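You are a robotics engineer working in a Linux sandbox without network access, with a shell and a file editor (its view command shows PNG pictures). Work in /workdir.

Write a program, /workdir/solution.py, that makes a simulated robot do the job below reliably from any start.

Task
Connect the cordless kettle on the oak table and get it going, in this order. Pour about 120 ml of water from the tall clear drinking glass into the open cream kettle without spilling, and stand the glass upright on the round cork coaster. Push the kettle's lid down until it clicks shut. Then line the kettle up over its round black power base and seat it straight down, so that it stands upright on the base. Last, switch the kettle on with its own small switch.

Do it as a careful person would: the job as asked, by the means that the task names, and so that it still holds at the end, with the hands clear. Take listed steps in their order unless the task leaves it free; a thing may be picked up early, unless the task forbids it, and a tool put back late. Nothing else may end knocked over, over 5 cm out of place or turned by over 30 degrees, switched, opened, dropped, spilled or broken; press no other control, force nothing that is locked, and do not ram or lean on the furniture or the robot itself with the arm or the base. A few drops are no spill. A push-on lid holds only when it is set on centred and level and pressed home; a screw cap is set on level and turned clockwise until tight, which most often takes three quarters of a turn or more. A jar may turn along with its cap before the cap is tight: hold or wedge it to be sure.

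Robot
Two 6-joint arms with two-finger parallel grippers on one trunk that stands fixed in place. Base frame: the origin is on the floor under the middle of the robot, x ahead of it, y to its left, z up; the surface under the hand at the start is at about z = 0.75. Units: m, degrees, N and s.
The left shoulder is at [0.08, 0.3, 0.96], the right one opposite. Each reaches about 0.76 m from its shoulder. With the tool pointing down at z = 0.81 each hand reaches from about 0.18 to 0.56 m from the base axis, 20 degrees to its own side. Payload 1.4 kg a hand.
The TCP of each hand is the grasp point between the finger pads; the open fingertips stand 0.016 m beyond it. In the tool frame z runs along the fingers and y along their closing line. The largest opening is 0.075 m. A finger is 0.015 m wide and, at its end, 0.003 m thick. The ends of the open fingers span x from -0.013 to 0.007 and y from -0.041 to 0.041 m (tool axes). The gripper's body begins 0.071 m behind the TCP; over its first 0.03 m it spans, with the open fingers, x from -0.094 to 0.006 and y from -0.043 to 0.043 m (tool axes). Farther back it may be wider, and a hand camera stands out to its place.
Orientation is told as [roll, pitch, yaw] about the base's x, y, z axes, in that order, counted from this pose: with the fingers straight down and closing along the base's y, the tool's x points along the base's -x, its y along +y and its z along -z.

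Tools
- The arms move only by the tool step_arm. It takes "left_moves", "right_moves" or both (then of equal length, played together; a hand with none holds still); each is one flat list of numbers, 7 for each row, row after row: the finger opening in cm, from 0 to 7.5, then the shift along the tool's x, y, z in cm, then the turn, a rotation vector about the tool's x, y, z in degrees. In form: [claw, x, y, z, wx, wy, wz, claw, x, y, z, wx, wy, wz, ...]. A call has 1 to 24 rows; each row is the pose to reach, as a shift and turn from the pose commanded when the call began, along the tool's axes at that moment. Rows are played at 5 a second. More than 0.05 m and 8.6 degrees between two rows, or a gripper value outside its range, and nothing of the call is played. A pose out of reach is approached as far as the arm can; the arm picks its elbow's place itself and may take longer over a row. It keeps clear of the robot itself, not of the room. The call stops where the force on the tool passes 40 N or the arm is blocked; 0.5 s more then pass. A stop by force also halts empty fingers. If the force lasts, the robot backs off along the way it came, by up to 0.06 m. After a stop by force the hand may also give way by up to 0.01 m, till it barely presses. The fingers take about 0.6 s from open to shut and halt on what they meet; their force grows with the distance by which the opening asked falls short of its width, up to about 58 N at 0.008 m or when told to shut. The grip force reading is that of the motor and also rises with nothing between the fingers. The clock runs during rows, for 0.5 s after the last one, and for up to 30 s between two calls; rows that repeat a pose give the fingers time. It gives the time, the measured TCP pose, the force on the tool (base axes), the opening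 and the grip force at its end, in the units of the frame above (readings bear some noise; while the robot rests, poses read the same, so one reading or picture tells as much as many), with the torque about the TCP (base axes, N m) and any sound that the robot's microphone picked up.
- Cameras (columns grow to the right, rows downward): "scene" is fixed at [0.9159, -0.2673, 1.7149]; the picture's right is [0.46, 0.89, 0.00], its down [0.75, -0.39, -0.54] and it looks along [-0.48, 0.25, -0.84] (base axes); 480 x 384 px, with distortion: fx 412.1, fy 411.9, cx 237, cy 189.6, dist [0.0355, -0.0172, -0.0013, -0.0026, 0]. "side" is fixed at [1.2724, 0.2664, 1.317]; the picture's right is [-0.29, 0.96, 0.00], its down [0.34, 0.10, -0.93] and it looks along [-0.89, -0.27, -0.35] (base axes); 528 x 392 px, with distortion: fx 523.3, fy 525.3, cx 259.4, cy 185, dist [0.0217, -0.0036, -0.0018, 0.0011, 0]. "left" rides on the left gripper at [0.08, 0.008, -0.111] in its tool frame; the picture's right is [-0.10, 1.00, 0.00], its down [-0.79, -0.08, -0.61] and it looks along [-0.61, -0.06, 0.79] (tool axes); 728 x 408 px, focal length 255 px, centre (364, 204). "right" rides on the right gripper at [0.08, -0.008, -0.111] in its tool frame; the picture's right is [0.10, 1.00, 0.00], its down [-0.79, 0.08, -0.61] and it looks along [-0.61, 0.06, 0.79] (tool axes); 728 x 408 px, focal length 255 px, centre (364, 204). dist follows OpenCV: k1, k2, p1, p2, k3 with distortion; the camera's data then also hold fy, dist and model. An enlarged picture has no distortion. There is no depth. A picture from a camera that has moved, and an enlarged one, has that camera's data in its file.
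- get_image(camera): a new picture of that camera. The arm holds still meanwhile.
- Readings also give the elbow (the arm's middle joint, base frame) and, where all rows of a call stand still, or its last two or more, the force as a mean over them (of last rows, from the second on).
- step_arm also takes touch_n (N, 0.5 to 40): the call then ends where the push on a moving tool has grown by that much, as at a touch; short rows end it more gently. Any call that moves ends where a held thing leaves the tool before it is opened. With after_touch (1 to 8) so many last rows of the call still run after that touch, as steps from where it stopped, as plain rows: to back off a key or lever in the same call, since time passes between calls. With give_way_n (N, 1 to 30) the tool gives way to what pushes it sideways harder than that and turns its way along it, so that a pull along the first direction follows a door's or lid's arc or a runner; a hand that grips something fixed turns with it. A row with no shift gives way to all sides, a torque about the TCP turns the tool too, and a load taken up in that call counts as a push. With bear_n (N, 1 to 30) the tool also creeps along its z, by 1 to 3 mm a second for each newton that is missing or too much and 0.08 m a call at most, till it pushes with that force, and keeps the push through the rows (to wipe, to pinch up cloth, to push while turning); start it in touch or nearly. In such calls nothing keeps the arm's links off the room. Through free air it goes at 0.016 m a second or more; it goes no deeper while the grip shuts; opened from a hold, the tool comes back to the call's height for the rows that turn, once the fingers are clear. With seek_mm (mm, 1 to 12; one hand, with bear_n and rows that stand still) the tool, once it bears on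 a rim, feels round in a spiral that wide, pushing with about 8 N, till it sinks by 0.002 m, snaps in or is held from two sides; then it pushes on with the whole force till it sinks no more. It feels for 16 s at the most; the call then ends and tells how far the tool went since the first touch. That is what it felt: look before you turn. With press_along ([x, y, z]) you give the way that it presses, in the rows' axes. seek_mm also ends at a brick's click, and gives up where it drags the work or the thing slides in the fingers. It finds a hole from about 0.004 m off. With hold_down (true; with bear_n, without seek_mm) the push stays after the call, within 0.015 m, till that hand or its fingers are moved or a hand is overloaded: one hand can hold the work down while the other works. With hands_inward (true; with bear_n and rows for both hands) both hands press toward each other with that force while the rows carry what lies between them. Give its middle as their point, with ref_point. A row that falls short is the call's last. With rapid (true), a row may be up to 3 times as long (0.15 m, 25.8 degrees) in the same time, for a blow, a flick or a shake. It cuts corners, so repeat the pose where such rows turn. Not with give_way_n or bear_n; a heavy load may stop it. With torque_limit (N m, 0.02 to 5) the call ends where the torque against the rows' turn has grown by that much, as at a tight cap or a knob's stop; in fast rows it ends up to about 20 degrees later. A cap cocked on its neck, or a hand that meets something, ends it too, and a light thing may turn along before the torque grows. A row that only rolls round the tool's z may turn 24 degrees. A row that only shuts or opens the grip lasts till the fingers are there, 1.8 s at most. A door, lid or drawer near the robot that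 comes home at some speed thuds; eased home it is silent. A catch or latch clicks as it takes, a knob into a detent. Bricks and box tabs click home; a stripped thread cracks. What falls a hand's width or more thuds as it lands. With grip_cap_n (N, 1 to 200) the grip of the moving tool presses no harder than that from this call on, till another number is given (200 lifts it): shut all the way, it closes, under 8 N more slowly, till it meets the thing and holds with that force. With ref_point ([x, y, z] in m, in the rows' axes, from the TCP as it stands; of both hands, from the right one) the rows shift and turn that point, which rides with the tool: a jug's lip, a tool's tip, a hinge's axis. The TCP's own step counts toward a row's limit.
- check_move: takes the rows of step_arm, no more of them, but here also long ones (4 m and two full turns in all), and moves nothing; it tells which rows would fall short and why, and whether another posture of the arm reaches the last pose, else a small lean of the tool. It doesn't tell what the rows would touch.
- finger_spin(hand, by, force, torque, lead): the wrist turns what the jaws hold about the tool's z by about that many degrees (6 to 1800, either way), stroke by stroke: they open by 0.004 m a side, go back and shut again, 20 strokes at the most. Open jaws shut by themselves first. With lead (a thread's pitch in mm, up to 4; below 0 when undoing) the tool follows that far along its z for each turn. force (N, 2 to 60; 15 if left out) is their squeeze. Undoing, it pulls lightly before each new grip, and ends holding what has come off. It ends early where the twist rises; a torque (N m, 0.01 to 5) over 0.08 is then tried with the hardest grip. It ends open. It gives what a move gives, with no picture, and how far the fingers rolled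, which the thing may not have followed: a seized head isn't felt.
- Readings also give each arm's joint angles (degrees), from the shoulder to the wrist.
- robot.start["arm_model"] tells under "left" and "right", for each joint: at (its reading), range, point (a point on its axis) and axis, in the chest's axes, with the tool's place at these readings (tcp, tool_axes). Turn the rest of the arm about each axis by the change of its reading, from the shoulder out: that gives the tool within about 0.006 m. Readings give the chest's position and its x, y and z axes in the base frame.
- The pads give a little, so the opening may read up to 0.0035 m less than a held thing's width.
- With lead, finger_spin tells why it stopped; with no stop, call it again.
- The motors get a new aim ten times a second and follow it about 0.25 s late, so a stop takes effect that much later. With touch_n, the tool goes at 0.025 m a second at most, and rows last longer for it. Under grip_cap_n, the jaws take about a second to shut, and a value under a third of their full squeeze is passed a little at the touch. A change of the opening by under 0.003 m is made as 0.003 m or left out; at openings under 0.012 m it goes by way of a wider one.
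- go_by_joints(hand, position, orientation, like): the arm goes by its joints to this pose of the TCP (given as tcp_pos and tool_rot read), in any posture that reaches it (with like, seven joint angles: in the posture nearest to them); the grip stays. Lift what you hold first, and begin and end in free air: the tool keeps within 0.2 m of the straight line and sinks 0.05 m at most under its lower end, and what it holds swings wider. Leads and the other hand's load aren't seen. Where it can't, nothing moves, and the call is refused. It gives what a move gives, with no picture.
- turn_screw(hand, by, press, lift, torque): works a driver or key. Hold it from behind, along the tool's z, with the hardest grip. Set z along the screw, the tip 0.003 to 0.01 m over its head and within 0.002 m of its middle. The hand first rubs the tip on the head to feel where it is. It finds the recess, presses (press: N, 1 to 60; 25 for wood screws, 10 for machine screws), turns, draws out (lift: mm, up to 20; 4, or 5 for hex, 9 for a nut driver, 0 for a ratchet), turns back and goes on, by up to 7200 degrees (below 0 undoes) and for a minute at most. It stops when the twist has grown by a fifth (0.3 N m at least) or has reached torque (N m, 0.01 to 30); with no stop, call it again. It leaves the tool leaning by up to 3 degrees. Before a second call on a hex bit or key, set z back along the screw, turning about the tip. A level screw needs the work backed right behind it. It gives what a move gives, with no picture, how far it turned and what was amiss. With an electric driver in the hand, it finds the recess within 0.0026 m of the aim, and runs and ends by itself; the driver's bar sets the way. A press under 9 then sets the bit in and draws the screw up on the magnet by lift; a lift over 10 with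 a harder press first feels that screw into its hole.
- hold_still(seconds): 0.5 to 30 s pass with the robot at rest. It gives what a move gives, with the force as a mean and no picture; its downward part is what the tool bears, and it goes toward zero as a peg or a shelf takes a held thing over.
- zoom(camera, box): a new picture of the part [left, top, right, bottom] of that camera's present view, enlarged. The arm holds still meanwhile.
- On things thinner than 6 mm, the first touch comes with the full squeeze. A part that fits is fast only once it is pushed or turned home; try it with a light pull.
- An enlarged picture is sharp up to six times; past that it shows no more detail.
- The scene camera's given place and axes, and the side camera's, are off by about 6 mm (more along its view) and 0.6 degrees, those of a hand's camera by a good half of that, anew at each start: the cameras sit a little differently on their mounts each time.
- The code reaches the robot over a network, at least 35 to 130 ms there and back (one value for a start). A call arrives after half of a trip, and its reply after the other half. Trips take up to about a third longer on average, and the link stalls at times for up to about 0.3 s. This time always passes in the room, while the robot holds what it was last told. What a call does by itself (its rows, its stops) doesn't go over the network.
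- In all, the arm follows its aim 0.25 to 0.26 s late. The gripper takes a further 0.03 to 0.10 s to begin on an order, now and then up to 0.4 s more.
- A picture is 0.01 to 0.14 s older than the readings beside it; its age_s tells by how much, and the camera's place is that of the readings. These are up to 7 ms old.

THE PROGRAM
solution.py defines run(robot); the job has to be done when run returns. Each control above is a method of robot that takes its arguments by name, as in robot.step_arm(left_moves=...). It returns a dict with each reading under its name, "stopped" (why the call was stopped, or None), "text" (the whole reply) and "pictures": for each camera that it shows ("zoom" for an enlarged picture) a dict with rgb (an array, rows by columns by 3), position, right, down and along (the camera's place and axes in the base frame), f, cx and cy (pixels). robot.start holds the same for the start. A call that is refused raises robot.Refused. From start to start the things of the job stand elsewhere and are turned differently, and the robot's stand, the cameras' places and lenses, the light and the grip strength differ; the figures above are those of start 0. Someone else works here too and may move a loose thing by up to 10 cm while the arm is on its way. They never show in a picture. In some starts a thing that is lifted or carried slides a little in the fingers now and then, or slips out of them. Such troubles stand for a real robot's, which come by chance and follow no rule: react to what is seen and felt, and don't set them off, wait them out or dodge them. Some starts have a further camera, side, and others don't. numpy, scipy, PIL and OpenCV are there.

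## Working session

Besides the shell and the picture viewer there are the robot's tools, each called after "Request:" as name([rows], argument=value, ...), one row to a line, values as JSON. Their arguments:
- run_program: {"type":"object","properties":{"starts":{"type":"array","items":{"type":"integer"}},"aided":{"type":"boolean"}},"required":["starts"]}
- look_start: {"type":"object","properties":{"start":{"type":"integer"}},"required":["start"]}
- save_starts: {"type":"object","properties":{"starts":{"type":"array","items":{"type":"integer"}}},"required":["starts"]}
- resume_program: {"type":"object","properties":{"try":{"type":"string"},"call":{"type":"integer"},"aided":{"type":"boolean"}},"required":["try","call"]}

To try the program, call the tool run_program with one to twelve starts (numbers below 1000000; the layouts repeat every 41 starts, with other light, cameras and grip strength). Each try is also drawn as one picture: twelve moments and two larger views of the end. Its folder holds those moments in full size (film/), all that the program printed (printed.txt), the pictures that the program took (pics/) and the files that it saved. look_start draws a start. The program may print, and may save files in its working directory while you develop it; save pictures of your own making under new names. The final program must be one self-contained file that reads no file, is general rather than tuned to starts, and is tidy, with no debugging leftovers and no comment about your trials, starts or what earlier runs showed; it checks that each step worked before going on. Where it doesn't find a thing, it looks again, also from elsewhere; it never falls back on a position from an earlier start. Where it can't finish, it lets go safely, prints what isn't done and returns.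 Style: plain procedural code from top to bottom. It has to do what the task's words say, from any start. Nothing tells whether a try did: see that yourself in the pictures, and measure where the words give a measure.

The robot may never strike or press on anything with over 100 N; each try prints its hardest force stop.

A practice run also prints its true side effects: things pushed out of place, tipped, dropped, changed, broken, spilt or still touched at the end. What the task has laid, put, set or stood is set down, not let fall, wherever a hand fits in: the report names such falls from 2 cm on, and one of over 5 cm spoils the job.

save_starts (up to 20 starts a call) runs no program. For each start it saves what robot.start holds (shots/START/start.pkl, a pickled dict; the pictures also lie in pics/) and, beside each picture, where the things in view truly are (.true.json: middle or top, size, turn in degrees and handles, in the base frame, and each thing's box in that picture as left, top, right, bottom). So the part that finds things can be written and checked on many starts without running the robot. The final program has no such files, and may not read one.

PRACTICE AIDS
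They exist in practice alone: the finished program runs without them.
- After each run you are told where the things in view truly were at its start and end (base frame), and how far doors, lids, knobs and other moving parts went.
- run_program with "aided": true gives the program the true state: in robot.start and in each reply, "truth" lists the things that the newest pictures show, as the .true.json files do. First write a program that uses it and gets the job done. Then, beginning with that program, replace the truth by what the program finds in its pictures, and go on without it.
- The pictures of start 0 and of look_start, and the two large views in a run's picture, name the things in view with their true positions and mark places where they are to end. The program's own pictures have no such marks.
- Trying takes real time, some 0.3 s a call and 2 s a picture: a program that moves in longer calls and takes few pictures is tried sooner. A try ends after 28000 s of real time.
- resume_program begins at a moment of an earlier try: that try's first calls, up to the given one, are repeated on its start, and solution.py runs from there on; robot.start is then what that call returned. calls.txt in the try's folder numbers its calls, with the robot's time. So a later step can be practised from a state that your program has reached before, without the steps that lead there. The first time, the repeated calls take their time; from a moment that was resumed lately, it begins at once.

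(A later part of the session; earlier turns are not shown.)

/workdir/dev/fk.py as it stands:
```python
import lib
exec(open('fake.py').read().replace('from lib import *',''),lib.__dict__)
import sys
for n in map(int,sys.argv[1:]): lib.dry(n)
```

```bash
cd /workdir; ls; ls dev src; wc -l src/* solution.py; cat dev/fake.py dev/fall.sh dev/mk.sh
```

```text
dev
pics
runs
shots
solution.py
src
start0
v
dev:
Da.pkl
Db.pkl
an2.py
an3.py
an4.py
blk.py
bodyfit.py
bodyfit2.py
cal0.py
e1.py
e10.py
e11.py
e12.py
e13.py
e2.py
e3.py
e4.py
e5.py
e6.py
e7.py
e8.py
e9.py
ed.py
err0.pkl
fake.py
fall.sh
fit.pkl
fitshape.py
fk.py
harness.py
kin.py
lagm.py
lib.py
lv.py
lvset.py
lvtest.py
lvtest2.py
mk.sh
mont.py
o1.txt
o2.txt
plan0.py
plan0c.py
s1.py
shape.py
show.py
st1.py
st2.py
st3.py
st4.py
st5.py
t1.py
t2.py
t3.py
t4.py
t5.py
t6.py
t7.py
t8.py
t9.py
ta.py
tb.py
tc.py
td.py
te.py
tf.py
tg.py
th.py
ti.py
tj.py
tk.py
tl.py
tm.py
tn.py
to.py
tp.py
tq.py
tr.py
truth.py
ts.py
tt.py
tu.py
tv.py
tw.py
vis0.py
why.py
x_block.py
x_body.py
x_sw.py
xcal.py
xload.py
xmove.py

src:
p1.py
p2.py
p3.py
p4.py
p5.py
   332 src/p1.py
   389 src/p2.py
   277 src/p3.py
   228 src/p4.py
   578 src/p5.py
  1872 solution.py
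  3676 total
"""Planner dry run with ideal kinematics and true places."""
from lib import *
import traceback
class Fake:
    class Refused(Exception): pass
    def __init__(s, n):
        s.start=start(n); s.r={k:v for k,v in s.start.items() if k!='pictures'}; s.t=0; s.calls=0; s.th=things(n); s.level=0.08; s.worst=1
    def put(s,h,T):
        q=solve_arm(h,T); g=HANDS[h]; s.r[h+'_joint angles']=list(np.degrees([-g*q[0],q[1],0,q[2],q[3],g*q[4]+np.pi/2,-g*q[5]]))
        s.r[h+'_tcp_pos']=T[:3,3]; s.r[h+'_tool_rot']=Rotation.from_matrix(T[:3,:3]@FINGERS_DOWN).as_euler('xyz',True)
    def reply(s): s.calls+=1; return dict(s.r,stopped=None,text='')
    def step_arm(s,**kw):
        (k,v),=kw.items(); h=k.split('_')[0]; rows=np.reshape(v,(-1,7)); s.t+=len(rows)*0.2+0.6
        P=at(*(rows[:,1:4]/100).T); P[:,:3,:3]=Rotation.from_rotvec(rows[:,4:]*DEG).as_matrix(); Q=np.concatenate([[np.eye(4)],P]); D=inv(Q[:-1])@Q[1:]
        if len(rows)>24 or np.linalg.norm(D[:,:3,3],axis=1).max()>0.05 or Rotation.from_matrix(D[:,:3,:3]).magnitude().max()>8.6*DEG: raise s.Refused('rows %d %.3f %.1f'%(len(rows),np.linalg.norm(D[:,:3,3],axis=1).max(),Rotation.from_matrix(D[:,:3,:3]).magnitude().max()/DEG))
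        T=now['aim'][h]@P[-1]
        if holds(h) and now['held']['weight']>0: T=links(h,now['wanted'][h])[3]
        s.put(h,T); s.r[h+'_grip_width']=rows[-1,0]/100
        if rows[-1,0]==0: s.r[h+'_grip_width']=s.width
        return s.reply()
    def go_by_joints(s,**kw): return s.reply()
    def hold_still(s,seconds): s.t+=seconds; return s.reply()
def dry(n,change=None,verbose=False):
    R=Fake(n); R.width=0; notes=[]; G=globals(); keep=dict(G)
    def survey(names):
        for k in names:
            if k not in now['known']: stands_at(k,tpose(R.th,k)@(np.eye(4) if k=='kettle' else np.eye(4)),0.002,1)
        if change and not notes: change(); notes.append('')
    def grasp(h,name,o,w): R.width=w; keep['grasp'](h,name,o,w); notes.append('%s:%s%.0f'%(h[0],name[0] if w>0.01 else 'rim',yaw_of(pose(name))/DEG%360))
    def let_go(): nm=now['held']['name']; R.width=0; keep['let_go'](); notes.append('>%.0f'%(yaw_of(pose(nm))/DEG%360))
    def read_level(*a): return R.level
    def back_off(h,*a): keep['back_off'](h,*a); notes.append('b'+h[0])
    def watch(h,*a):
        keep['watch'](h,*a); e=place(tool_pose(h),CAMERA_SPOT[None])[0]; notes.append('w%s(%.0f %.0f %.0f)'%(h[0],*(100*e))) if verbose else 0
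    def lamp_is_lit(): R.lamp=R.__dict__.get('lamp',0)+1; return R.lamp>1
    def tip_glass(a,b,t): keep['tip_glass'](a,b,t); R.level=0.031; notes.append('pour %.0f %.0f m%.0f'%(a/DEG,b/DEG,1000*plan_pour(now['held']['grip'])[0]))
    def see_lid():
        R.seen=R.__dict__.get('seen',0)+1
        if R.seen>2: set_lid(0.0); now['clicks']+=1
    def press(h,T,d): move(h,T); return True
    G.update(survey=survey,grasp=grasp,let_go=let_go,read_level=read_level,back_off=back_off,watch=watch,lamp_is_lit=lamp_is_lit,look_at=lambda *a:[None],tip_glass=tip_glass,see_lid=see_lid,press_until_click=press,look=lambda *a:None,observe=lambda *a:0,observe_held=lambda *a:None,take_in=lambda *a:0,print=lambda *a:notes.append('['+str(a[0]).replace('Trouble with ','').replace('All steps are done.','OK').replace('Poured about ','')+']'))
    t0=time.time()
    try: run(R)
    except Exception: traceback.print_exc()
    G.pop('print'); G.update({k:v for k,v in keep.items() if callable(v)})
    out=[]; [out.append(a) for a in notes if not (a.startswith('[') and a in out)]
    print('%2d'%n,' '.join(out),'| %d calls %.0fs cpu %.0f'%(R.calls,R.t,time.time()-t0),flush=True)
#!/bin/bash
cd /workdir/dev; export OMP_NUM_THREADS=1 OPENBLAS_NUM_THREADS=1
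(python fk.py $(seq 0 19) > ../v/f1.txt 2>&1 &  python fk.py $(seq 20 39) > ../v/f2.txt 2>&1; wait); cat ../v/f1.txt ../v/f2.txt | sed 's/\[122 ml.\] //; s/ calls.*//' | cut -c1-200
#!/bin/bash
cd /workdir; if [ "$1" = final ]; then cat src/p[1-9].py > solution.py; else cat src/p[1-9].py "$@" dev/harness.py > solution.py; fi; python -c "import ast;ast.parse(open('solution.py').read())"; wc -l solution.py
```

```bash
cd /workdir; cat src/p1*
```

```text
"""Fill the kettle from the glass, shut its lid, seat it on its base and switch it on.

Lengths are in metres and angles in radians, unless a name or comment says otherwise.
Poses are 4 x 4 matrices in the base frame; most helpers take whole arrays of them.
"""
import cv2
import numpy as np
from scipy.sparse.csgraph import dijkstra
from scipy.spatial import ConvexHull
from scipy.spatial.transform import Rotation

DEG = np.pi / 180
TABLE = 0.75
HANDS = {"left": 1.0, "right": -1.0}

# What the program knows at the moment: the robot, its last reply and the estimates.
now = {}


# ---------------------------------------------------------------- geometry

def unit(v):
    return v / np.maximum(np.linalg.norm(v, axis=-1, keepdims=True), 1e-12)


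def wrap(angle):
    return (angle + np.pi) % (2 * np.pi) - np.pi


def rot(axis, angle):
    angle = np.asarray(angle, float)
    i, j = (axis + 1) % 3, (axis + 2) % 3
    T = np.zeros(angle.shape + (4, 4)) + np.eye(4)
    T[..., i, i] = T[..., j, j] = np.cos(angle)
    T[..., j, i], T[..., i, j] = np.sin(angle), -np.sin(angle)
    return T


def at(x=0.0, y=0.0, z=0.0):
    x, y, z = np.broadcast_arrays(x, y, z)
    T = np.zeros(x.shape + (4, 4)) + np.eye(4)
    T[..., 0, 3], T[..., 1, 3], T[..., 2, 3] = x, y, z
    return T


def pose_of(six):
    """Poses from x, y, z and the turns about x, y and z."""
    x, y, z, a, b, c = np.moveaxis(six, -1, 0)
    return at(x, y, z) @ rot(0, a) @ rot(1, b) @ rot(2, c)


def six_of(T):
    return np.r_[T[:3, 3], Rotation.from_matrix(T[:3, :3]).as_euler("XYZ")]


def inv(T):
    return np.linalg.inv(T)


def place(T, points):
    return points @ np.swapaxes(T[..., :3, :3], -1, -2) + T[..., None, :3, 3]


def pointing(heading, down):
    """Tool axes with the fingers along a heading, that far below level, closing sideways."""
    return rot(2, heading) @ rot(1, np.pi / 2 + np.asarray(down))


def yaw_of(T):
    return np.arctan2(T[..., 1, 0], T[..., 0, 0])


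def tilt_of(T):
    return np.arccos(np.clip(T[..., 2, 2], -1, 1))


def apart(A, B):
    """The level distance between two poses."""
    return np.linalg.norm(A[..., :2, 3] - B[..., :2, 3], axis=-1)


def turn_between(A, B):
    return Rotation.from_matrix(A[:3, :3].T @ B[:3, :3]).as_rotvec()


def line(A, B, step=0.02, angle=5 * DEG):
    """Evenly spaced poses after A, up to B."""
    turn, shift = turn_between(A, B), B[:3, 3] - A[:3, 3]
    count = int(max(np.linalg.norm(shift) / step, np.linalg.norm(turn) / angle)) + 1
    t = np.arange(1, count + 1)[:, None] / count
    poses = at(*(A[:3, 3] + t * shift).T)
    poses[:, :3, :3] = A[:3, :3] @ Rotation.from_rotvec(t * turn).as_matrix()
    return poses


def grid(*axes):
    """All combinations of the given values, as one flat array for each."""
    return [a.ravel() for a in np.meshgrid(*axes, indexing="ij")]


def rings(*radii_and_heights, count=48):
    a = np.arange(count) * 2 * np.pi / count
    return np.vstack([np.c_[r * np.cos(a), r * np.sin(a), z + 0 * a] for r, z in radii_and_heights])


# ---------------------------------------------------------------- the arms

UPPER_ARM, FOREARM, FOREARM_BEND, WRIST = 0.264, 0.25224, 13.76 * DEG, 0.074
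WRIST_TO_TCP = at(0.0442, 0, 0.1664)
TCP_TO_TIP = at(z=0.016)
LOWEST = np.array([-120, -85, 28, -85, -83, -114]) * DEG
HIGHEST = np.array([120, 115, 171, 85, 83, 114]) * DEG
STIFFNESS = np.array([80, 80, 80, 10, 10, 10.0])  # N m per radian


def arm_root(hand):
    return at(0.06, 0.3 * HANDS[hand], 0.96)


def links(hand, q):
    """Upper arm, forearm, wrist link and TCP for swing, lift, elbow, pitch, side and roll."""
    swing, lift, elbow, pitch, side, roll = np.moveaxis(q, -1, 0)
    upper = arm_root(hand) @ rot(2, swing) @ at(0.02) @ rot(1, lift)
    fore = upper @ at(z=UPPER_ARM) @ rot(1, elbow - FOREARM_BEND)
    wrist = fore @ at(z=FOREARM) @ rot(1, pitch + FOREARM_BEND)
    return upper, fore, wrist, wrist @ at(z=WRIST) @ rot(0, -side) @ rot(2, roll) @ WRIST_TO_TCP


def solve_arm(hand, T):
    """The elbow-up joint angles for a pose of the TCP; out of reach, the elbow is straight."""
    T = inv(arm_root(hand)) @ T @ inv(WRIST_TO_TCP)
    swing = np.arctan2(T[..., 1, 3], T[..., 0, 3])
    T = rot(2, -swing) @ T
    side = np.arcsin(np.clip(T[..., 1, 2], -1, 1))
    slope = np.arctan2(T[..., 0, 2], T[..., 2, 2])
    rest = rot(0, side) @ rot(1, -slope) @ T
    out, up = T[..., 0, 3] - 0.02 - WRIST * np.sin(slope), T[..., 2, 3] - WRIST * np.cos(slope)
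    cosine = (out ** 2 + up ** 2 - UPPER_ARM ** 2 - FOREARM ** 2) / (2 * UPPER_ARM * FOREARM)
    bend = np.arccos(np.clip(cosine, -1, 1))
    lift = np.arctan2(out, up) - np.arctan2(FOREARM * np.sin(bend), UPPER_ARM + FOREARM * np.cos(bend))
    elbow, roll = bend + FOREARM_BEND, np.arctan2(rest[..., 1, 0], rest[..., 0, 0])
    return np.stack([swing, lift, elbow, wrap(slope - lift - elbow), side, roll], -1)


def joint_room(q):
    return np.minimum(q - LOWEST, HIGHEST - q).min(-1)


def read_joints(hand):
    q, s = np.radians(now["reply"][hand + "_joint angles"]), HANDS[hand]
    return np.array([-s * q[0], q[1], q[3], q[4], s * (q[5] - np.pi / 2), -s * q[6]])


def read_opening(hand):
    return now["reply"][hand + "_grip_width"]


def sag_per_newton(hand, q, centre):
    """How far the soft joints give way to a weight that hangs at a point of the tool."""
    upper, fore, wrist, tool = links(hand, q)
    hub = wrist @ at(z=WRIST)
    weight = place(tool, centre[None])[..., 0, :]
    joints = [(upper, upper[..., :3, 1]), (fore, fore[..., :3, 1]), (wrist, wrist[..., :3, 1]),
              (hub, -wrist[..., :3, 0]), (hub, tool[..., :3, 2])]
    torques = [np.sum(axis * np.cross(weight - T[..., :3, 3], [0, 0, -1]), -1) for T, axis in joints]
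    return np.stack([0 * torques[0]] + torques, -1) / STIFFNESS


# Balls (x, y, z, radius) that cover the gripper and the links, each in its own frame.
PALM = np.c_[np.array(grid(np.linspace(-0.091, 0.003, 5), np.linspace(-0.045, 0.045, 4), [-0.074, -0.095])).T,
             np.full(40, 0.004)]
HAND_BACK = np.array([(-0.044, 0, z, 0.032) for z in (-0.12, -0.145, -0.17)]
                     + [(x, 0, -0.118, 0.008) for x in (0.01, 0.035, 0.06)] + [(0.087, 0, -0.119, 0.022)])
LINK_BALLS = [np.array([(0, 0, z, 0.05) for z in (0.03, 0.09, 0.15, 0.21, 0.264)]),
              np.array([(0, 0, z, 0.04) for z in (0.05, 0.1, 0.15, 0.2, 0.25)]),
              np.array([(0, 0, 0.04, 0.035), (-0.06, 0, 0.074, 0.035)])]
# Cuts through a finger: z, least x, greatest x, thickness.
FINGER_CUTS = [(0.016, -0.008, 0.006, 0.003), (0.0, -0.02, 0.008, 0.005), (-0.02, -0.033, 0.01, 0.01),
               (-0.04, -0.05, 0.012, 0.016), (-0.055, -0.07, 0.013, 0.02), (-0.067, -0.094, 0.014, 0.022)]
# The outline of a fingertip from the hand's camera: along its inner side, round its end and back.
FINGER_EDGE = np.array([(-0.029, 0, -0.021), (-0.0155, 0, 0.0045), (-0.0045, 0, 0.0155), (0.006, 0.0005, 0.016),
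                        (0.006, 0.0023, 0.0158), (0.006, 0.0056, 0), (0.006, 0.0089, -0.015)])
CAMERA_SPOT = np.array([0.08, 0, -0.111])
WIDEST = 0.075


def finger_points(opening, side):
    return np.array([(x, side * (opening / 2 + y), z) for z, low, high, thick in FINGER_CUTS
                     for x in np.linspace(low, high, int((high - low) / 0.03) + 2) for y in (0, thick)])


def arm_balls(hand, q):
    """Centres and radii of the balls that cover an arm, without its fingers."""
    groups = LINK_BALLS + [np.vstack([HAND_BACK, PALM])]
    centres = [place(stand(hand) @ T, balls[:, :3]) for T, balls in zip(links(hand, q), groups)]
    return np.concatenate(centres, -2), np.vstack(groups)[:, 3]


# ---------------------------------------------------------------- the things

# Each thing's origin is the middle of its foot. The kettle's x points to its handle.
GLASS_RADIUS, GLASS_HEIGHT, BORE, GLASS_FLOOR = 0.03, 0.176, 0.0281, 0.01
COASTER_HEIGHT = 0.006
BASE_RADIUS, BASE_SEAT, BASE_RIM = 0.0895, 0.017, 0.023
KETTLE_HEIGHT = 0.196
KETTLE_PROFILE = [(0.078, 0.0169), (0.078, 0.028), (0.0771, 0.04), (0.0724, 0.085), (0.0605, 0.19)]
HANDLE_PATH = np.array([(0.06, 0, 0.1782), (0.09, 0, 0.18), (0.105, 0, 0.1782), (0.1155, 0, 0.1695),
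                        (0.1221, 0, 0.151), (0.1265, 0, 0.079), (0.1235, 0, 0.06), (0.114, 0, 0.0485),
                        (0.097, 0, 0.0418), (0.075, 0, 0.0372)])
HANDLE_RADIUS = 0.0112
LID_OPEN = 81.8 * DEG
SWITCH = rot(2, -60 * DEG) @ at(0.1124, 0, 0.0228)

# How a part looks. Those from CLEAR on hide nothing; a mark is a dark spot, such as the open mouth.
DARK, CREAM, CORK, WHITE, CLEAR, RIM, MARK, GREY = range(8)


def lid_pose(angle):
    return at(0.062, 0, 0.199) @ rot(1, angle) @ at(-0.062, 0, -0.199)


def part(points, shade):
    """A convex part: its corners, its face planes and its shade."""
    planes = np.unique(ConvexHull(points, qhull_options="QJ").equations.round(4), axis=0)
    return points, planes, shade


def kettle_parts(lid):
    ball = HANDLE_RADIUS * rings(*[(np.cos(a), np.sin(a)) for a in np.arange(-3, 4) * 0.45], count=14)
    cover = rings((0.0585, 0.199), (0.0585, 0.2015), (0.0523, 0.1924))
    cover[:, 0] = np.maximum(cover[:, 0], -0.0419)
    knob = rings((0.01, 0.2173), (0.01, 0.2259), count=12) - [0.0129, 0, 0]
    paddle = np.array(grid([-0.0133, 0.0133], [-0.012, 0.012], [-0.0022, 0.0022])).T
    parts = [part(rings(*KETTLE_PROFILE), CREAM), part(rings((0.0775, 0.0024), (0.0785, 0.0169)), DARK),
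             part(place(lid_pose(lid), cover), DARK), part(place(lid_pose(lid), knob), DARK),
             part(place(SWITCH, paddle), DARK)]
    parts += [part(np.vstack([a + ball, b + ball]), DARK) for a, b in zip(HANDLE_PATH, HANDLE_PATH[1:])]
    return parts + [part(rings((0.055, 0.196), (0.055, 0.1962)), MARK)] * (lid > 0)


def all_parts(lid):
    bowl = rings((0.03, 0.0), (0.042, 0.018), (0.0445, 0.035), (0.04, 0.064), (0.025, 0.074), count=24)
    return {"kettle": kettle_parts(lid),
            "base": [part(rings((0.0902, 0.0026), (BASE_RADIUS, BASE_RIM)), DARK)],
            "coaster": [part(rings((0.05, 0.0005), (0.05, COASTER_HEIGHT)), CORK)],
            "glass": [part(rings((0.0295, 0.002), (0.0295, 0.17)), CLEAR),
                      part(rings((0.029, 0.1755), (0.029, GLASS_HEIGHT)), RIM)],
            "bowl": [part(bowl, WHITE)]}


# ---------------------------------------------------------------- the estimate

# One Gaussian estimate holds the errors of the arms (joint zeros, footing, camera mount), those
# of the fixed cameras, the error of the present picture alone, and the poses of the things.
THINGS = ["kettle", "base", "coaster", "glass", "bowl"]
SLOT = {"left": slice(0, 18), "right": slice(18, 36)}
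SLOT.update({name: slice(36 + 6 * i, 42 + 6 * i) for i, name in enumerate(["scene", "side", "shake"] + THINGS)})
SIZE = SLOT[THINGS[-1]].stop


def spread(metres, degrees):
    return np.r_[np.broadcast_to(metres, 3), np.broadcast_to(degrees, 3) * DEG]


def forget(name, value, sigma):
    """Replace one block of the estimate by a value that is only known that well."""
    slot = SLOT[name]
    now["x"][slot] = value
    now["P"][slot, :] = now["P"][:, slot] = 0
    now["P"][slot, slot] = np.diag(np.square(sigma) + 1e-12)


def loosen(name, sigma):
    now["P"] = now["P"].copy()
    now["P"][SLOT[name], SLOT[name]] += np.diag(np.square(sigma))


def set_lid(angle):
    now.update(lid=angle, parts=all_parts(angle))


def begin_estimate():
    now.update(x=np.zeros(SIZE), P=np.eye(SIZE) * 1e-12, known=set())
    set_lid(LID_OPEN)
    for hand in HANDS:
        forget(hand, 0, np.r_[np.array([1.2, 1.2, 1.2, 3, 3, 3]) * DEG, spread(0.007, 0.7), spread(0.003, 0.35)])
    for camera in ("scene", "side"):
        forget(camera, 0, spread([0.006, 0.006, 0.012], 0.5))


def stands_at(name, T, metres, degrees):
    """Note that a thing stands about at this place and heading, on the table or on what lies there."""
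    six = np.array([T[0, 3], T[1, 3], TABLE, 0, 0, yaw_of(T)])
    sigma = spread([metres, metres, 0], [0, 0, degrees if name == "kettle" else 0])
    if name == "glass" and "coaster" in now["known"] and apart(T, pose("coaster")) < 0.045:
        six[2] += COASTER_HEIGHT
    if name == "kettle" and "base" in now["known"] and apart(T, pose("base")) < 0.09:
        six[2] += BASE_SEAT + 0.002
        sigma += spread([0, 0, 0.003], [2.5, 2.5, 0])
    forget(name, six, sigma)
    now["known"].add(name)


def pose(name):
    return pose_of(now["x"][SLOT[name]])


def stand(hand, x=None):
    """The small pose by which the whole arm is out of place."""
    errors = (now["x"] if x is None else x)[..., SLOT[hand]]
    return arm_root(hand) @ pose_of(errors[..., 6:12]) @ inv(arm_root(hand))


def joint_zeros(hand):
    return now["x"][SLOT[hand]][:6]


def true_joints(hand):
    return read_joints(hand) + joint_zeros(hand)


def tool_at(hand, q):
    return stand(hand) @ links(hand, q)[3]


def joints_for(hand, T):
    return solve_arm(hand, inv(stand(hand)) @ T)


def tool_pose(hand):
    return tool_at(hand, true_joints(hand))
```

```bash
cd /workdir; cat src/p2*
```

```text
# ---------------------------------------------------------------- pictures

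def make_view(camera, picture):
    T = at(*picture["position"])
    T[:3, :3] = Rotation.from_matrix(np.array([picture[k] for k in ("right", "down", "along")]).T).as_matrix()
    view = {"camera": camera, "rgb": np.asarray(picture["rgb"], np.float32), "given": T, "maps": {},
            "f": np.array([picture["f"], picture.get("fy", picture["f"])]), "dist": picture.get("dist"),
            "centre": np.array([picture["cx"], picture["cy"]]) - 0.5,
            "joints": {hand: read_joints(hand) for hand in HANDS}}
    if camera in HANDS:
        view["mount"] = inv(links(camera, read_joints(camera))[3]) @ T
    view["free"] = free_of_robot(view)
    return view


def camera_pose(view, x=None):
    x = now["x"] if x is None else x
    camera, errors = view["camera"], x[..., SLOT[view["camera"]]]
    if camera not in HANDS:
        return view["given"] @ pose_of(errors) @ pose_of(x[..., SLOT["shake"]])
    tool = stand(camera, x) @ links(camera, view["joints"][camera] + errors[..., :6])[3]
    return tool @ view["mount"] @ pose_of(errors[..., 12:]) @ pose_of(x[..., SLOT["shake"]])


def to_pixels(view, points):
    """Pixels of points that are given in the camera's frame."""
    xy = points[..., :2] / np.maximum(points[..., 2:], 1e-3)
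    if view["dist"] is not None:
        k1, k2, p1, p2, k3 = view["dist"]
        x, y = xy[..., 0], xy[..., 1]
        r2 = np.minimum(x * x + y * y, 1.5)
        k = 1 + r2 * (k1 + r2 * (k2 + r2 * k3))
        xy = np.stack([x * k + 2 * p1 * x * y + p2 * (r2 + 2 * x * x),
                       y * k + p1 * (r2 + 2 * y * y) + 2 * p2 * x * y], -1)
    return xy * view["f"] + view["centre"]


def project(view, points):
    return to_pixels(view, place(inv(camera_pose(view)), points))


def sample(image, uv):
    flat = np.clip(uv, -9, 9999).astype(np.float32).reshape(len(uv), -1, 2)
    chunks = [cv2.remap(image, flat[i:i + 30000], None, cv2.INTER_LINEAR) for i in range(0, len(flat), 30000)]
    return np.concatenate(chunks).reshape(uv.shape[:-1] + image.shape[2:])


def free_of_robot(view):
    """Marks the pixels of a new view that show neither arm and are not at its border."""
    free = np.zeros(view["rgb"].shape[:2], np.uint8)
    free[3:-3, 3:-3] = 1
    to_camera = inv(camera_pose(view))
    for hand in HANDS:
        centres, radii = arm_balls(hand, true_joints(hand))
        centres = place(to_camera, centres)
        for centre, uv, radius in zip(centres, to_pixels(view, centres), radii):
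            if centre[2] > 2 * radius + 0.02 and np.abs(uv).max() < 3000:
                cv2.circle(free, (int(uv[0]), int(uv[1])), int(view["f"][0] * radius / centre[2]) + 2, 0, -1)
        palm = np.vstack([PALM[:, :3], [(0.012, -0.03, -0.053), (0.012, 0.03, -0.053)]])
        for points in [finger_points(read_opening(hand), side) for side in (-1, 1)] + [palm]:
            points = place(to_camera @ tool_pose(hand), points)
            if points[:, 2].min() > 0.02:
                polygon = cv2.convexHull(to_pixels(view, points).astype(np.int32))
                cv2.fillConvexPoly(free, polygon, 0)
                cv2.polylines(free, [polygon], True, 0, 9)
    return free


def silhouette(corners, eye, step):
    """Points along the outline of a convex part as seen from the eye, and their outward normals."""
    middle = corners.mean(0)
    along = unit(middle - eye)
    across = unit(np.cross(along, [0.01, 0.02, 1]))
    rays = (corners - eye) @ np.array([across, np.cross(along, across), along]).T
    order = cv2.convexHull((rays[:, :2] / np.maximum(rays[:, 2:], 1e-3)).astype(np.float32), returnPoints=False)
    loop = corners[np.r_[order.ravel(), order.ravel()[0]]]
    lengths = np.r_[0, np.cumsum(np.linalg.norm(np.diff(unit(loop - eye), axis=0), axis=1))]
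    marks = np.arange(0.5 * step, lengths[-1] * np.linalg.norm(middle - eye), step) / np.linalg.norm(middle - eye)
    i = np.clip(np.searchsorted(lengths, marks) - 1, 0, len(loop) - 2)
    edges = loop[i + 1] - loop[i]
    points = loop[i] + edges * ((marks - lengths[i]) / (lengths[i + 1] - lengths[i] + 1e-12))[:, None]
    normals = unit(np.cross(edges, points - eye))
    return points, normals * np.sign(np.sum(normals * (points - middle), 1))[:, None]


def ray_entry(planes, eye, rays):
    """The share of each ray at which it enters a convex part; infinite where it misses."""
    slope = rays @ planes[:, :3].T
    share = -(planes[:, :3] @ eye + planes[:, 3]) / np.where(np.abs(slope) < 1e-12, 1e-12, slope)
    enter, leave = np.where(slope < 0, share, 0).max(1), np.where(slope >= 0, share, np.inf).min(1)
    return np.where(enter < leave, enter, np.inf)


def outline(name, T, eye, step=0.005):
    """The edges that a thing at T shows to the eye: points and normals in its frame, and shades."""
    own_eye = place(inv(T), eye[None])[0]
    pieces = [silhouette(corners, own_eye, step) for corners, _, _ in now["parts"][name]]
    points, normals = np.vstack([p for p, _ in pieces]), np.vstack([n for _, n in pieces])
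    shades = np.concatenate([np.full(len(p), shade) for (p, _), (_, _, shade) in zip(pieces, now["parts"][name])])
    beside = place(T, points + 0.0012 * normals)
    black = (shades == DARK) | (shades == MARK)
    seen = np.ones(len(points), bool)
    for other, U in [(name, T)] + [(other, pose(other)) for other in now["known"] - {name}]:
        local = place(inv(U), np.vstack([eye, beside]))
        for _, planes, shade in now["parts"][other]:
            if shade < CLEAR or (shade == CLEAR and other != name):
                entry = ray_entry(planes, local[0], local[1:] - local[0])
                seen &= (entry > 0.985) & ~(black & (shade == DARK) & np.isfinite(entry))
    seen &= (shades != CLEAR) | (points[:, 2] < 0.169)
    if name == "kettle":
        seen &= ~((shades == CREAM) & (points[:, 2] > 0.178)) & ~((shades == MARK) & (points[:, 0] < -0.045))
    return points[seen], normals[seen], shades[seen]


def finger_outline():
    """The edges of the wide open fingertips as their own camera sees them."""
    corners = FINGER_EDGE + [0, WIDEST / 2, 0]
    shares = np.linspace(0.1, 0.9, 6)[:, None, None]
    points = (corners[:-1] + shares * np.diff(corners, axis=0)).reshape(-1, 3)
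    normals = unit(np.cross(np.tile(np.diff(corners, axis=0), (6, 1)), points - CAMERA_SPOT))
    mirror = [1, -1, 1]
    return np.vstack([points, points * mirror]), np.vstack([normals, normals * mirror]), np.full(2 * len(points), GREY)


def picture_maps(view, blur):
    """Maps of brightness gradient, of edge direction and of how well each shade fits the colour."""
    if blur not in view["maps"]:
        logs = np.log(view["rgb"] + 20)
        light, warmth = logs.mean(-1), logs[..., 0] - logs[..., 2]
        smooth = cv2.GaussianBlur(np.dstack([light, 1.5 * warmth, 2.5 * (logs[..., 1] - light)]), (0, 0), blur)
        gx, gy = [cv2.Sobel(smooth, cv2.CV_32F, *order) * (blur / 3) for order in ((1, 0), (0, 1))]
        xx, yy, xy = [cv2.GaussianBlur((a * b).sum(-1), (0, 0), blur) for a, b in ((gx, gx), (gy, gy), (gx, gy))]
        bright = np.clip((light - 4.3) / 0.3, 0, 1)
        fits = np.dstack([(4.95 - light) / 0.35, np.minimum(bright, (0.55 - warmth) / 0.15),
                          np.minimum(bright, (warmth - 0.22) / 0.15), np.minimum(bright, (0.33 - warmth) / 0.15)])
        fits = cv2.dilate(cv2.GaussianBlur(np.clip(fits, 0, 1), (0, 0), 0.7), np.ones((2 * int(blur) + 1,) * 2))
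        view["maps"][blur] = (np.dstack([gx[..., 0], gy[..., 0], xx - yy, 2 * xy]),
                              np.dstack([xx + yy, view["free"]]), fits)
    return view["maps"][blur]


def edge_scores(view, uv, normals, shades, blur):
    """How well each outline point lies on an edge of its kind (up to 1), and whether it is in view."""
    first, second, fits = picture_maps(view, blur)
    normals = normals.astype(np.float32)
    g, (energy, free) = sample(first, uv), np.moveaxis(sample(second, uv), -1, 0)
    nx, ny = normals[..., 0], normals[..., 1]
    lined_up = (g[..., 2] * (nx * nx - ny * ny) + g[..., 3] * (2 * nx * ny)) / (energy + 0.03 ** 2)
    lined_up = lined_up * np.where(lined_up > 0, (1 + lined_up) / 2, np.float32(0.4))
    shades = np.where(shades == MARK, DARK, shades)
    rise = np.tanh((g[..., 0] * nx + g[..., 1] * ny) / 0.3) * np.maximum(lined_up, 0.2)
    fit = sample(fits, uv - 2 * normals)[..., np.arange(len(shades)), np.minimum(shades, WHITE)]
    fit = np.where(shades >= CLEAR, 1, fit)
    return (fit * np.where(np.isin(shades, (DARK, GREY)), rise, lined_up) - 0.4 * (1 - fit)) * free, free


def in_camera(view, name, x):
    if name == "fingers":
        return inv(view["mount"] @ pose_of(x[..., SLOT[view["camera"]]][..., 12:]))
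    return inv(camera_pose(view, x)) @ pose_of(x[..., SLOT[name]])


def trace(view, name):
    """Pixels, normals and shades of a thing's outline in a view, and how the pixels follow the estimate."""
    points, normals, shades = finger_outline() if name == "fingers" else outline(
        name, pose(name), camera_pose(view)[:3, 3])
    T = in_camera(view, name, now["x"] + np.vstack([np.zeros(SIZE), 1e-5 * np.eye(SIZE)]))
    spots = place(T, points)
    uv = to_pixels(view, spots)
    near = (spots[0, :, 2] > 0.03) & ((uv[0] > -25) & (uv[0] < np.array(view["free"].shape[::-1]) + 25)).all(1)
    normals = normals @ T[0, :3, :3].T
    return (uv[0, near], unit(normals[near, :2]), shades[near],
            np.moveaxis((uv[1:, near] - uv[0, near]) / 1e-5, 0, -1), view["f"][0] / spots[0, near, 2])


def search_nearby(view, name):
    """Move the estimate, within its uncertainty, to where a thing's outline best lies on edges."""
    uv, normals, shades, J, _ = [a[::2] for a in trace(view, name)]
    root = np.linalg.cholesky(now["P"] + 1e-14 * np.eye(SIZE))
    _, sizes, ways = np.linalg.svd((J @ root).reshape(-1, SIZE) / np.sqrt(len(uv)), full_matrices=False)
    ways, sizes = root @ ways[sizes > 0.8].T, sizes[sizes > 0.8]
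    if len(sizes) == 0:
        return
    moves = (J @ ways).reshape(-1, len(sizes)).astype(np.float32)
    random = np.random.default_rng(0)
    tries = random.normal(size=(int(np.clip(5 * np.prod(1 + sizes / 1.5), 200, 12000)), len(sizes))) * 1.2
    tries[0] = 0
    for blur, scatter in ((2.5, 3.0), (2.5, 2.0), (1.2, 1.2), (1.2, 0.7), (1.2, 0)):
        shifted = uv.astype(np.float32) + (tries.astype(np.float32) @ moves.T).reshape(len(tries), -1, 2)
        scores = edge_scores(view, shifted, normals, shades, blur)[0].sum(1) - 0.3 * np.sum(tries ** 2, 1)
        best = tries[np.argsort(-scores)[:25]]
        steps = random.normal(size=(25, 30, len(sizes))) * np.minimum(scatter / sizes, 0.5)
        tries = np.vstack([best, (best[:, None] + steps).reshape(-1, len(sizes))])
    now["x"] = now["x"] + ways @ tries[0]


def nearest_edges(view, uv, normals, shades, reach):
    """For each outline point, the distance along its normal to the best edge; NaN without one."""
    offsets = np.arange(-reach - 1.5, reach + 1.6, 0.5)
    sideways = np.array([-1.5, 0, 1.5])[:, None] * normals[:, None, None, ::-1] * [1, -1]
    spots = uv[:, None, None] + offsets[:, None, None] * normals[:, None, None] + sideways
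    colours = sample(cv2.GaussianBlur(view["rgb"], (0, 0), 0.7), spots).mean(2)
    steps = colours[:, 3:-1] - colours[:, 1:-3]
    rise = steps.mean(-1)
    change = np.linalg.norm(steps, axis=-1) / 1.7 + 1.5 * np.linalg.norm(steps - rise[..., None], axis=-1)
    dark = np.isin(shades, (DARK, MARK, GREY))[:, None]
    edge = np.where(dark, rise, change)
    strength = np.where(dark, rise * 60 / (colours.mean(-1)[:, :-4] + 20), change)
    peak = (edge[:, 1:-1] >= edge[:, :-2]) & (edge[:, 1:-1] >= edge[:, 2:]) & (strength[:, 1:-1] > 3)
    merit = peak * np.minimum(strength, 20 + 0.1 * strength)[:, 1:-1] * np.exp(-(offsets[3:-3] / reach) ** 2)
    rows, best = np.arange(len(uv)), merit.argmax(1)
    a, b, c = [edge[rows, best + i] for i in range(3)]
    found = offsets[3:-3][best] + 0.5 * np.clip(0.5 * (a - c) / np.minimum(a - 2 * b + c, -1e-6), -0.5, 0.5)
    return np.where((merit[rows, best] > 0) & (sample(view["free"], uv[:, None])[:, 0] > 0), found, np.nan)


def fit_outline(view, name, prior):
    """Fit the estimate to the edges near a thing's outline; gives the covariance that goes with it."""
    covariance = now["P"]
    for reach in (5, 3, 3):
        uv, normals, shades, J, scale = trace(view, name)
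        if len(uv) < 10:
            break
        sigma = np.hypot(0.4, scale * np.choose(shades, [0.4, 0.5, 0.6, 10, 1, 0.7, 0.7, 0.2]) / 1000)
        gap = nearest_edges(view, uv, normals, shades, reach)
        good = np.isfinite(gap)
        H = np.sum(J * normals[..., None], 1)[good] / sigma[good, None]
        gap = gap[good] / sigma[good]
        step = np.zeros(SIZE)
        for _ in range(6):
            weights = 1 / (1 + ((gap - H @ step) / (0.5 * reach)) ** 2) ** 2 / 9
            covariance = np.linalg.solve(np.eye(SIZE) + now["P"] @ (H.T * weights) @ H, now["P"])
            step = prior - now["x"] + covariance @ (H.T @ (weights * (gap - H @ (prior - now["x"]))))
        now["x"] = now["x"] + step
    return (covariance + covariance.T) / 2


LEAST_SUPPORT = {"kettle": 0.4, "base": 0.45, "coaster": 0.3, "glass": 0.25, "bowl": 0.25, "fingers": 0.42}
SURE = 0.08


def outline_scores(view, name):
    """The edge scores and the shades of those points of a thing's outline that are in view."""
    uv, normals, shades, _, _ = trace(view, name)
    if len(uv) < 25:
        return np.zeros(0), np.zeros(0)
    scores, free = edge_scores(view, uv[None], normals, shades, 1.2)
    return scores[0, free[0] > 0], shades[free[0] > 0]


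def support(view, name):
    """By how much a thing's outline lies on edges better than is needed; 0 if too little of it is in view."""
    scores, shades = outline_scores(view, name)
    if len(scores) < (60 if name == "kettle" else 25):
        return 0.0
    on_rim = scores[shades == RIM]
    return min(scores.mean(), on_rim.mean() if len(on_rim) > 12 else 1) - LEAST_SUPPORT[name]


def take_in(view, name):
    """Update the estimate from a thing's outline in a view, if it is there. Gives its support."""
    if now.get("shaken") is not view:
        forget("shake", 0, spread(0.0012, 0.2) if view["camera"] in HANDS else spread(0.0003, 0.02))
        now["shaken"] = view
    if len(trace(view, name)[0]) < 25:
        return 0.0
    prior = now["x"]
    search_nearby(view, name)
    covariance = fit_outline(view, name, prior)
    merit = support(view, name)
    now["x"], now["P"] = (now["x"], covariance) if merit > 0 else (prior, now["P"])
    return merit


def place_scores(view, name, x, y, yaw, blur):
    """Summed edge scores, and the count of points in view, of a thing standing at each of these near places."""
    camera = camera_pose(view)
    middle = np.argmin(np.hypot(x - x.mean(), y - y.mean()))
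    facing = np.arctan2(camera[1, 3] - y, camera[0, 3] - x)
    poses = at(x, y, TABLE) @ rot(2, yaw + 0 * x if name == "kettle" else facing)
    points, normals, shades = outline(name, poses[middle], camera[:3, 3], 0.01 if name == "kettle" else 0.007)
    if len(points) < 5:
        return 0 * x, 0 * x
    T = inv(camera) @ poses
    uv = to_pixels(view, place(T, points).astype(np.float32))
    scores, free = edge_scores(view, uv, unit((normals @ T[middle, :3, :3].T)[:, :2]), shades, blur)
    return scores.sum(1), free.sum(1)


def best_place(views, name, x, y, yaw, blur):
    scores, counts = np.sum([place_scores(view, name, x, y, yaw, blur) for view in views], 0)
    scores = scores / (counts + 10 + 10 * len(views))
    return scores.max(), x[scores.argmax()], y[scores.argmax()], yaw


def search_table(views, name, low, high):
    """The pose between two corners of the table at which a thing best fits all the views."""
    step, tile, turn = (0.008, 0.16, 15 * DEG) if name == "kettle" else (0.004, 0.072, 2 * np.pi)
    corners = grid(np.arange(low[0], high[0], tile), np.arange(low[1], high[1], tile), np.arange(0, 6.2, turn))
    rough = [best_place(views, name, *grid(x + np.arange(0, tile, step), y + np.arange(0, tile, step)), yaw,
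                        1.2 if name == "glass" else 2.5) for x, y, yaw in zip(*corners)]
    near = np.linspace(-step, step, 9)
    _, x, y, yaw = max(best_place(views, name, *grid(x + near, y + near), yaw + more, 1.2)
                       for _, x, y, yaw in sorted(rough)[-6:]
                       for more in (np.arange(-2, 3) * turn / 4 if name == "kettle" else [0]))
    return at(x, y, TABLE) @ rot(2, yaw)


def find(name, views, low, high):
    """Search the views for a thing on the table, and keep the place that most of them bear out."""
    before = now["x"].copy(), now["P"].copy()
    groups = [[view for view in views if view["camera"] == camera] for camera in ("scene", "side", *HANDS)]
    groups = [[]] * (name in now["known"]) + [group for group in groups if group] + [views]
    tried, best = [], (0.0, *before)
    for group in groups:
        now.update(x=before[0].copy(), P=before[1].copy(), shaken=None)
        T = search_table(group, name, low, high) if group else pose(name)
        if name != "kettle":
            T = at(*T[:3, 3]) @ rot(2, yaw_of(pose(name)))
        if any(apart(T, other) + 0.1 * abs(wrap(yaw_of(T) - yaw_of(other))) < 0.02 for other in tried):
            continue
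        stands_at(name, T, 0.012, 5)
        rest = [view for view in views if not any(view is other for other in group)]
        merits = [take_in(view, name) for view in group + rest]
        if min(merits) >= 0:
            tried.append(pose(name))
        best = max(best, (sum(merits), now["x"], now["P"]), key=lambda entry: entry[0])
        if min(merits) >= 0 and sum(merit > SURE for merit in merits) >= np.clip(len(views) - 1, 2, 4):
            break
    now.update(x=best[1], P=best[2], shaken=None)
    if best[0] < 0.15:
        now["known"].discard(name)
    return name in now["known"]


def ring_pixels(view, radius, heights, level):
    """Pixels and outward normals of rings in the glass, and how far each normal points up the glass."""
    G = pose("glass")
    ring = rings((radius, 0), count=72)
    ring[:, 2] = -level * ring[:, :2] @ G[2, :2] / G[2, 2]
    uv = project(view, place(G @ at(z=heights), ring))
    normals = unit((np.roll(uv, 1, 1) - np.roll(uv, -1, 1))[..., ::-1] * [1, -1])
    normals *= np.sign(np.sum(normals * (uv - uv.mean(1, keepdims=True)), -1, keepdims=True))
    return uv, normals, np.sum(normals * unit(uv[-1] - uv[0]), -1)


def mean_in_view(scores, free, weights):
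    return np.sum(scores * free * weights, 1) / np.maximum(np.sum(free * weights, 1), 0.5 * weights.sum(1))


def clearest(heights, scores):
    """The height at which the scores peak, and by how much they pass those at any other."""
    near = np.abs(heights - heights[scores.argmax()]) < 0.006
    peak = near * np.maximum(scores - 0.7 * scores.max(), 0) + 1e-9
    return np.average(heights, weights=peak), scores.max() - np.max(scores[~near], initial=0.1)


def rim_between_fingers(view, lowest, highest):
    """The height at which the holding hand's camera shows the glass's rim, a thin dark line, and how clearly."""
    heights = np.arange(lowest, highest, 0.0005)
    uv, normals, up = ring_pixels(view, 0.029, heights, False)
    light = cv2.GaussianBlur(np.log(view["rgb"] + 20).mean(-1), (0, 0), 0.6)
    scores = []
    for aside in np.arange(-3, 4, 1.5):
        inside, on, outside = [sample(light, uv + [aside, 0] + k * normals) for k in (-2, 0, 2)]
        darker = np.maximum(np.minimum(inside, outside) - on, 0)
        scores.append(np.average(np.tanh(darker / 0.02), 1, np.maximum(-up, 0)))
    return clearest(heights, np.max(scores, 0))


def water_level(view, lowest, highest):
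    """The height of the water over the glass's foot, taken from the rim if that shows, and how clear it is.

    The surface shows as a disc that is greener and darker than what lies beyond its far and near edges.
    """
    if take_in(view, "glass") <= 0:
        return 0.0, -1.0
    heights = GLASS_HEIGHT + np.arange(-0.012, 0.012, 0.00025)
    uv, normals, up = ring_pixels(view, 0.029, heights, False)
    rim, rim_clear = clearest(heights, mean_in_view(*edge_scores(view, uv, normals, np.full(72, RIM), 1.2), up ** 2))
    heights = np.arange(lowest, highest, 0.00025)
    uv, normals, up = ring_pixels(view, BORE - 0.0003, heights, True)
    logs = cv2.GaussianBlur(np.log(view["rgb"] + 20), (0, 0), 0.8)
    steps = np.mean([sample(logs, uv + k * normals) - sample(logs, uv - k * normals) for k in (1.5, 2.5)], 0)
    scores = 0.7 * np.tanh((steps[..., 0] - steps[..., 1]) / 0.02) + 0.3 * np.tanh(steps.mean(-1) / 0.06)
    arcs = [mean_in_view(scores, sample(view["free"], uv), np.maximum(side * up, 0)) for side in (-1, 1)]
    water, clear = clearest(heights, np.minimum(*arcs))
    return (water - rim + GLASS_HEIGHT, clear) if rim_clear > 0.12 else (water, 0.6 * clear)
```

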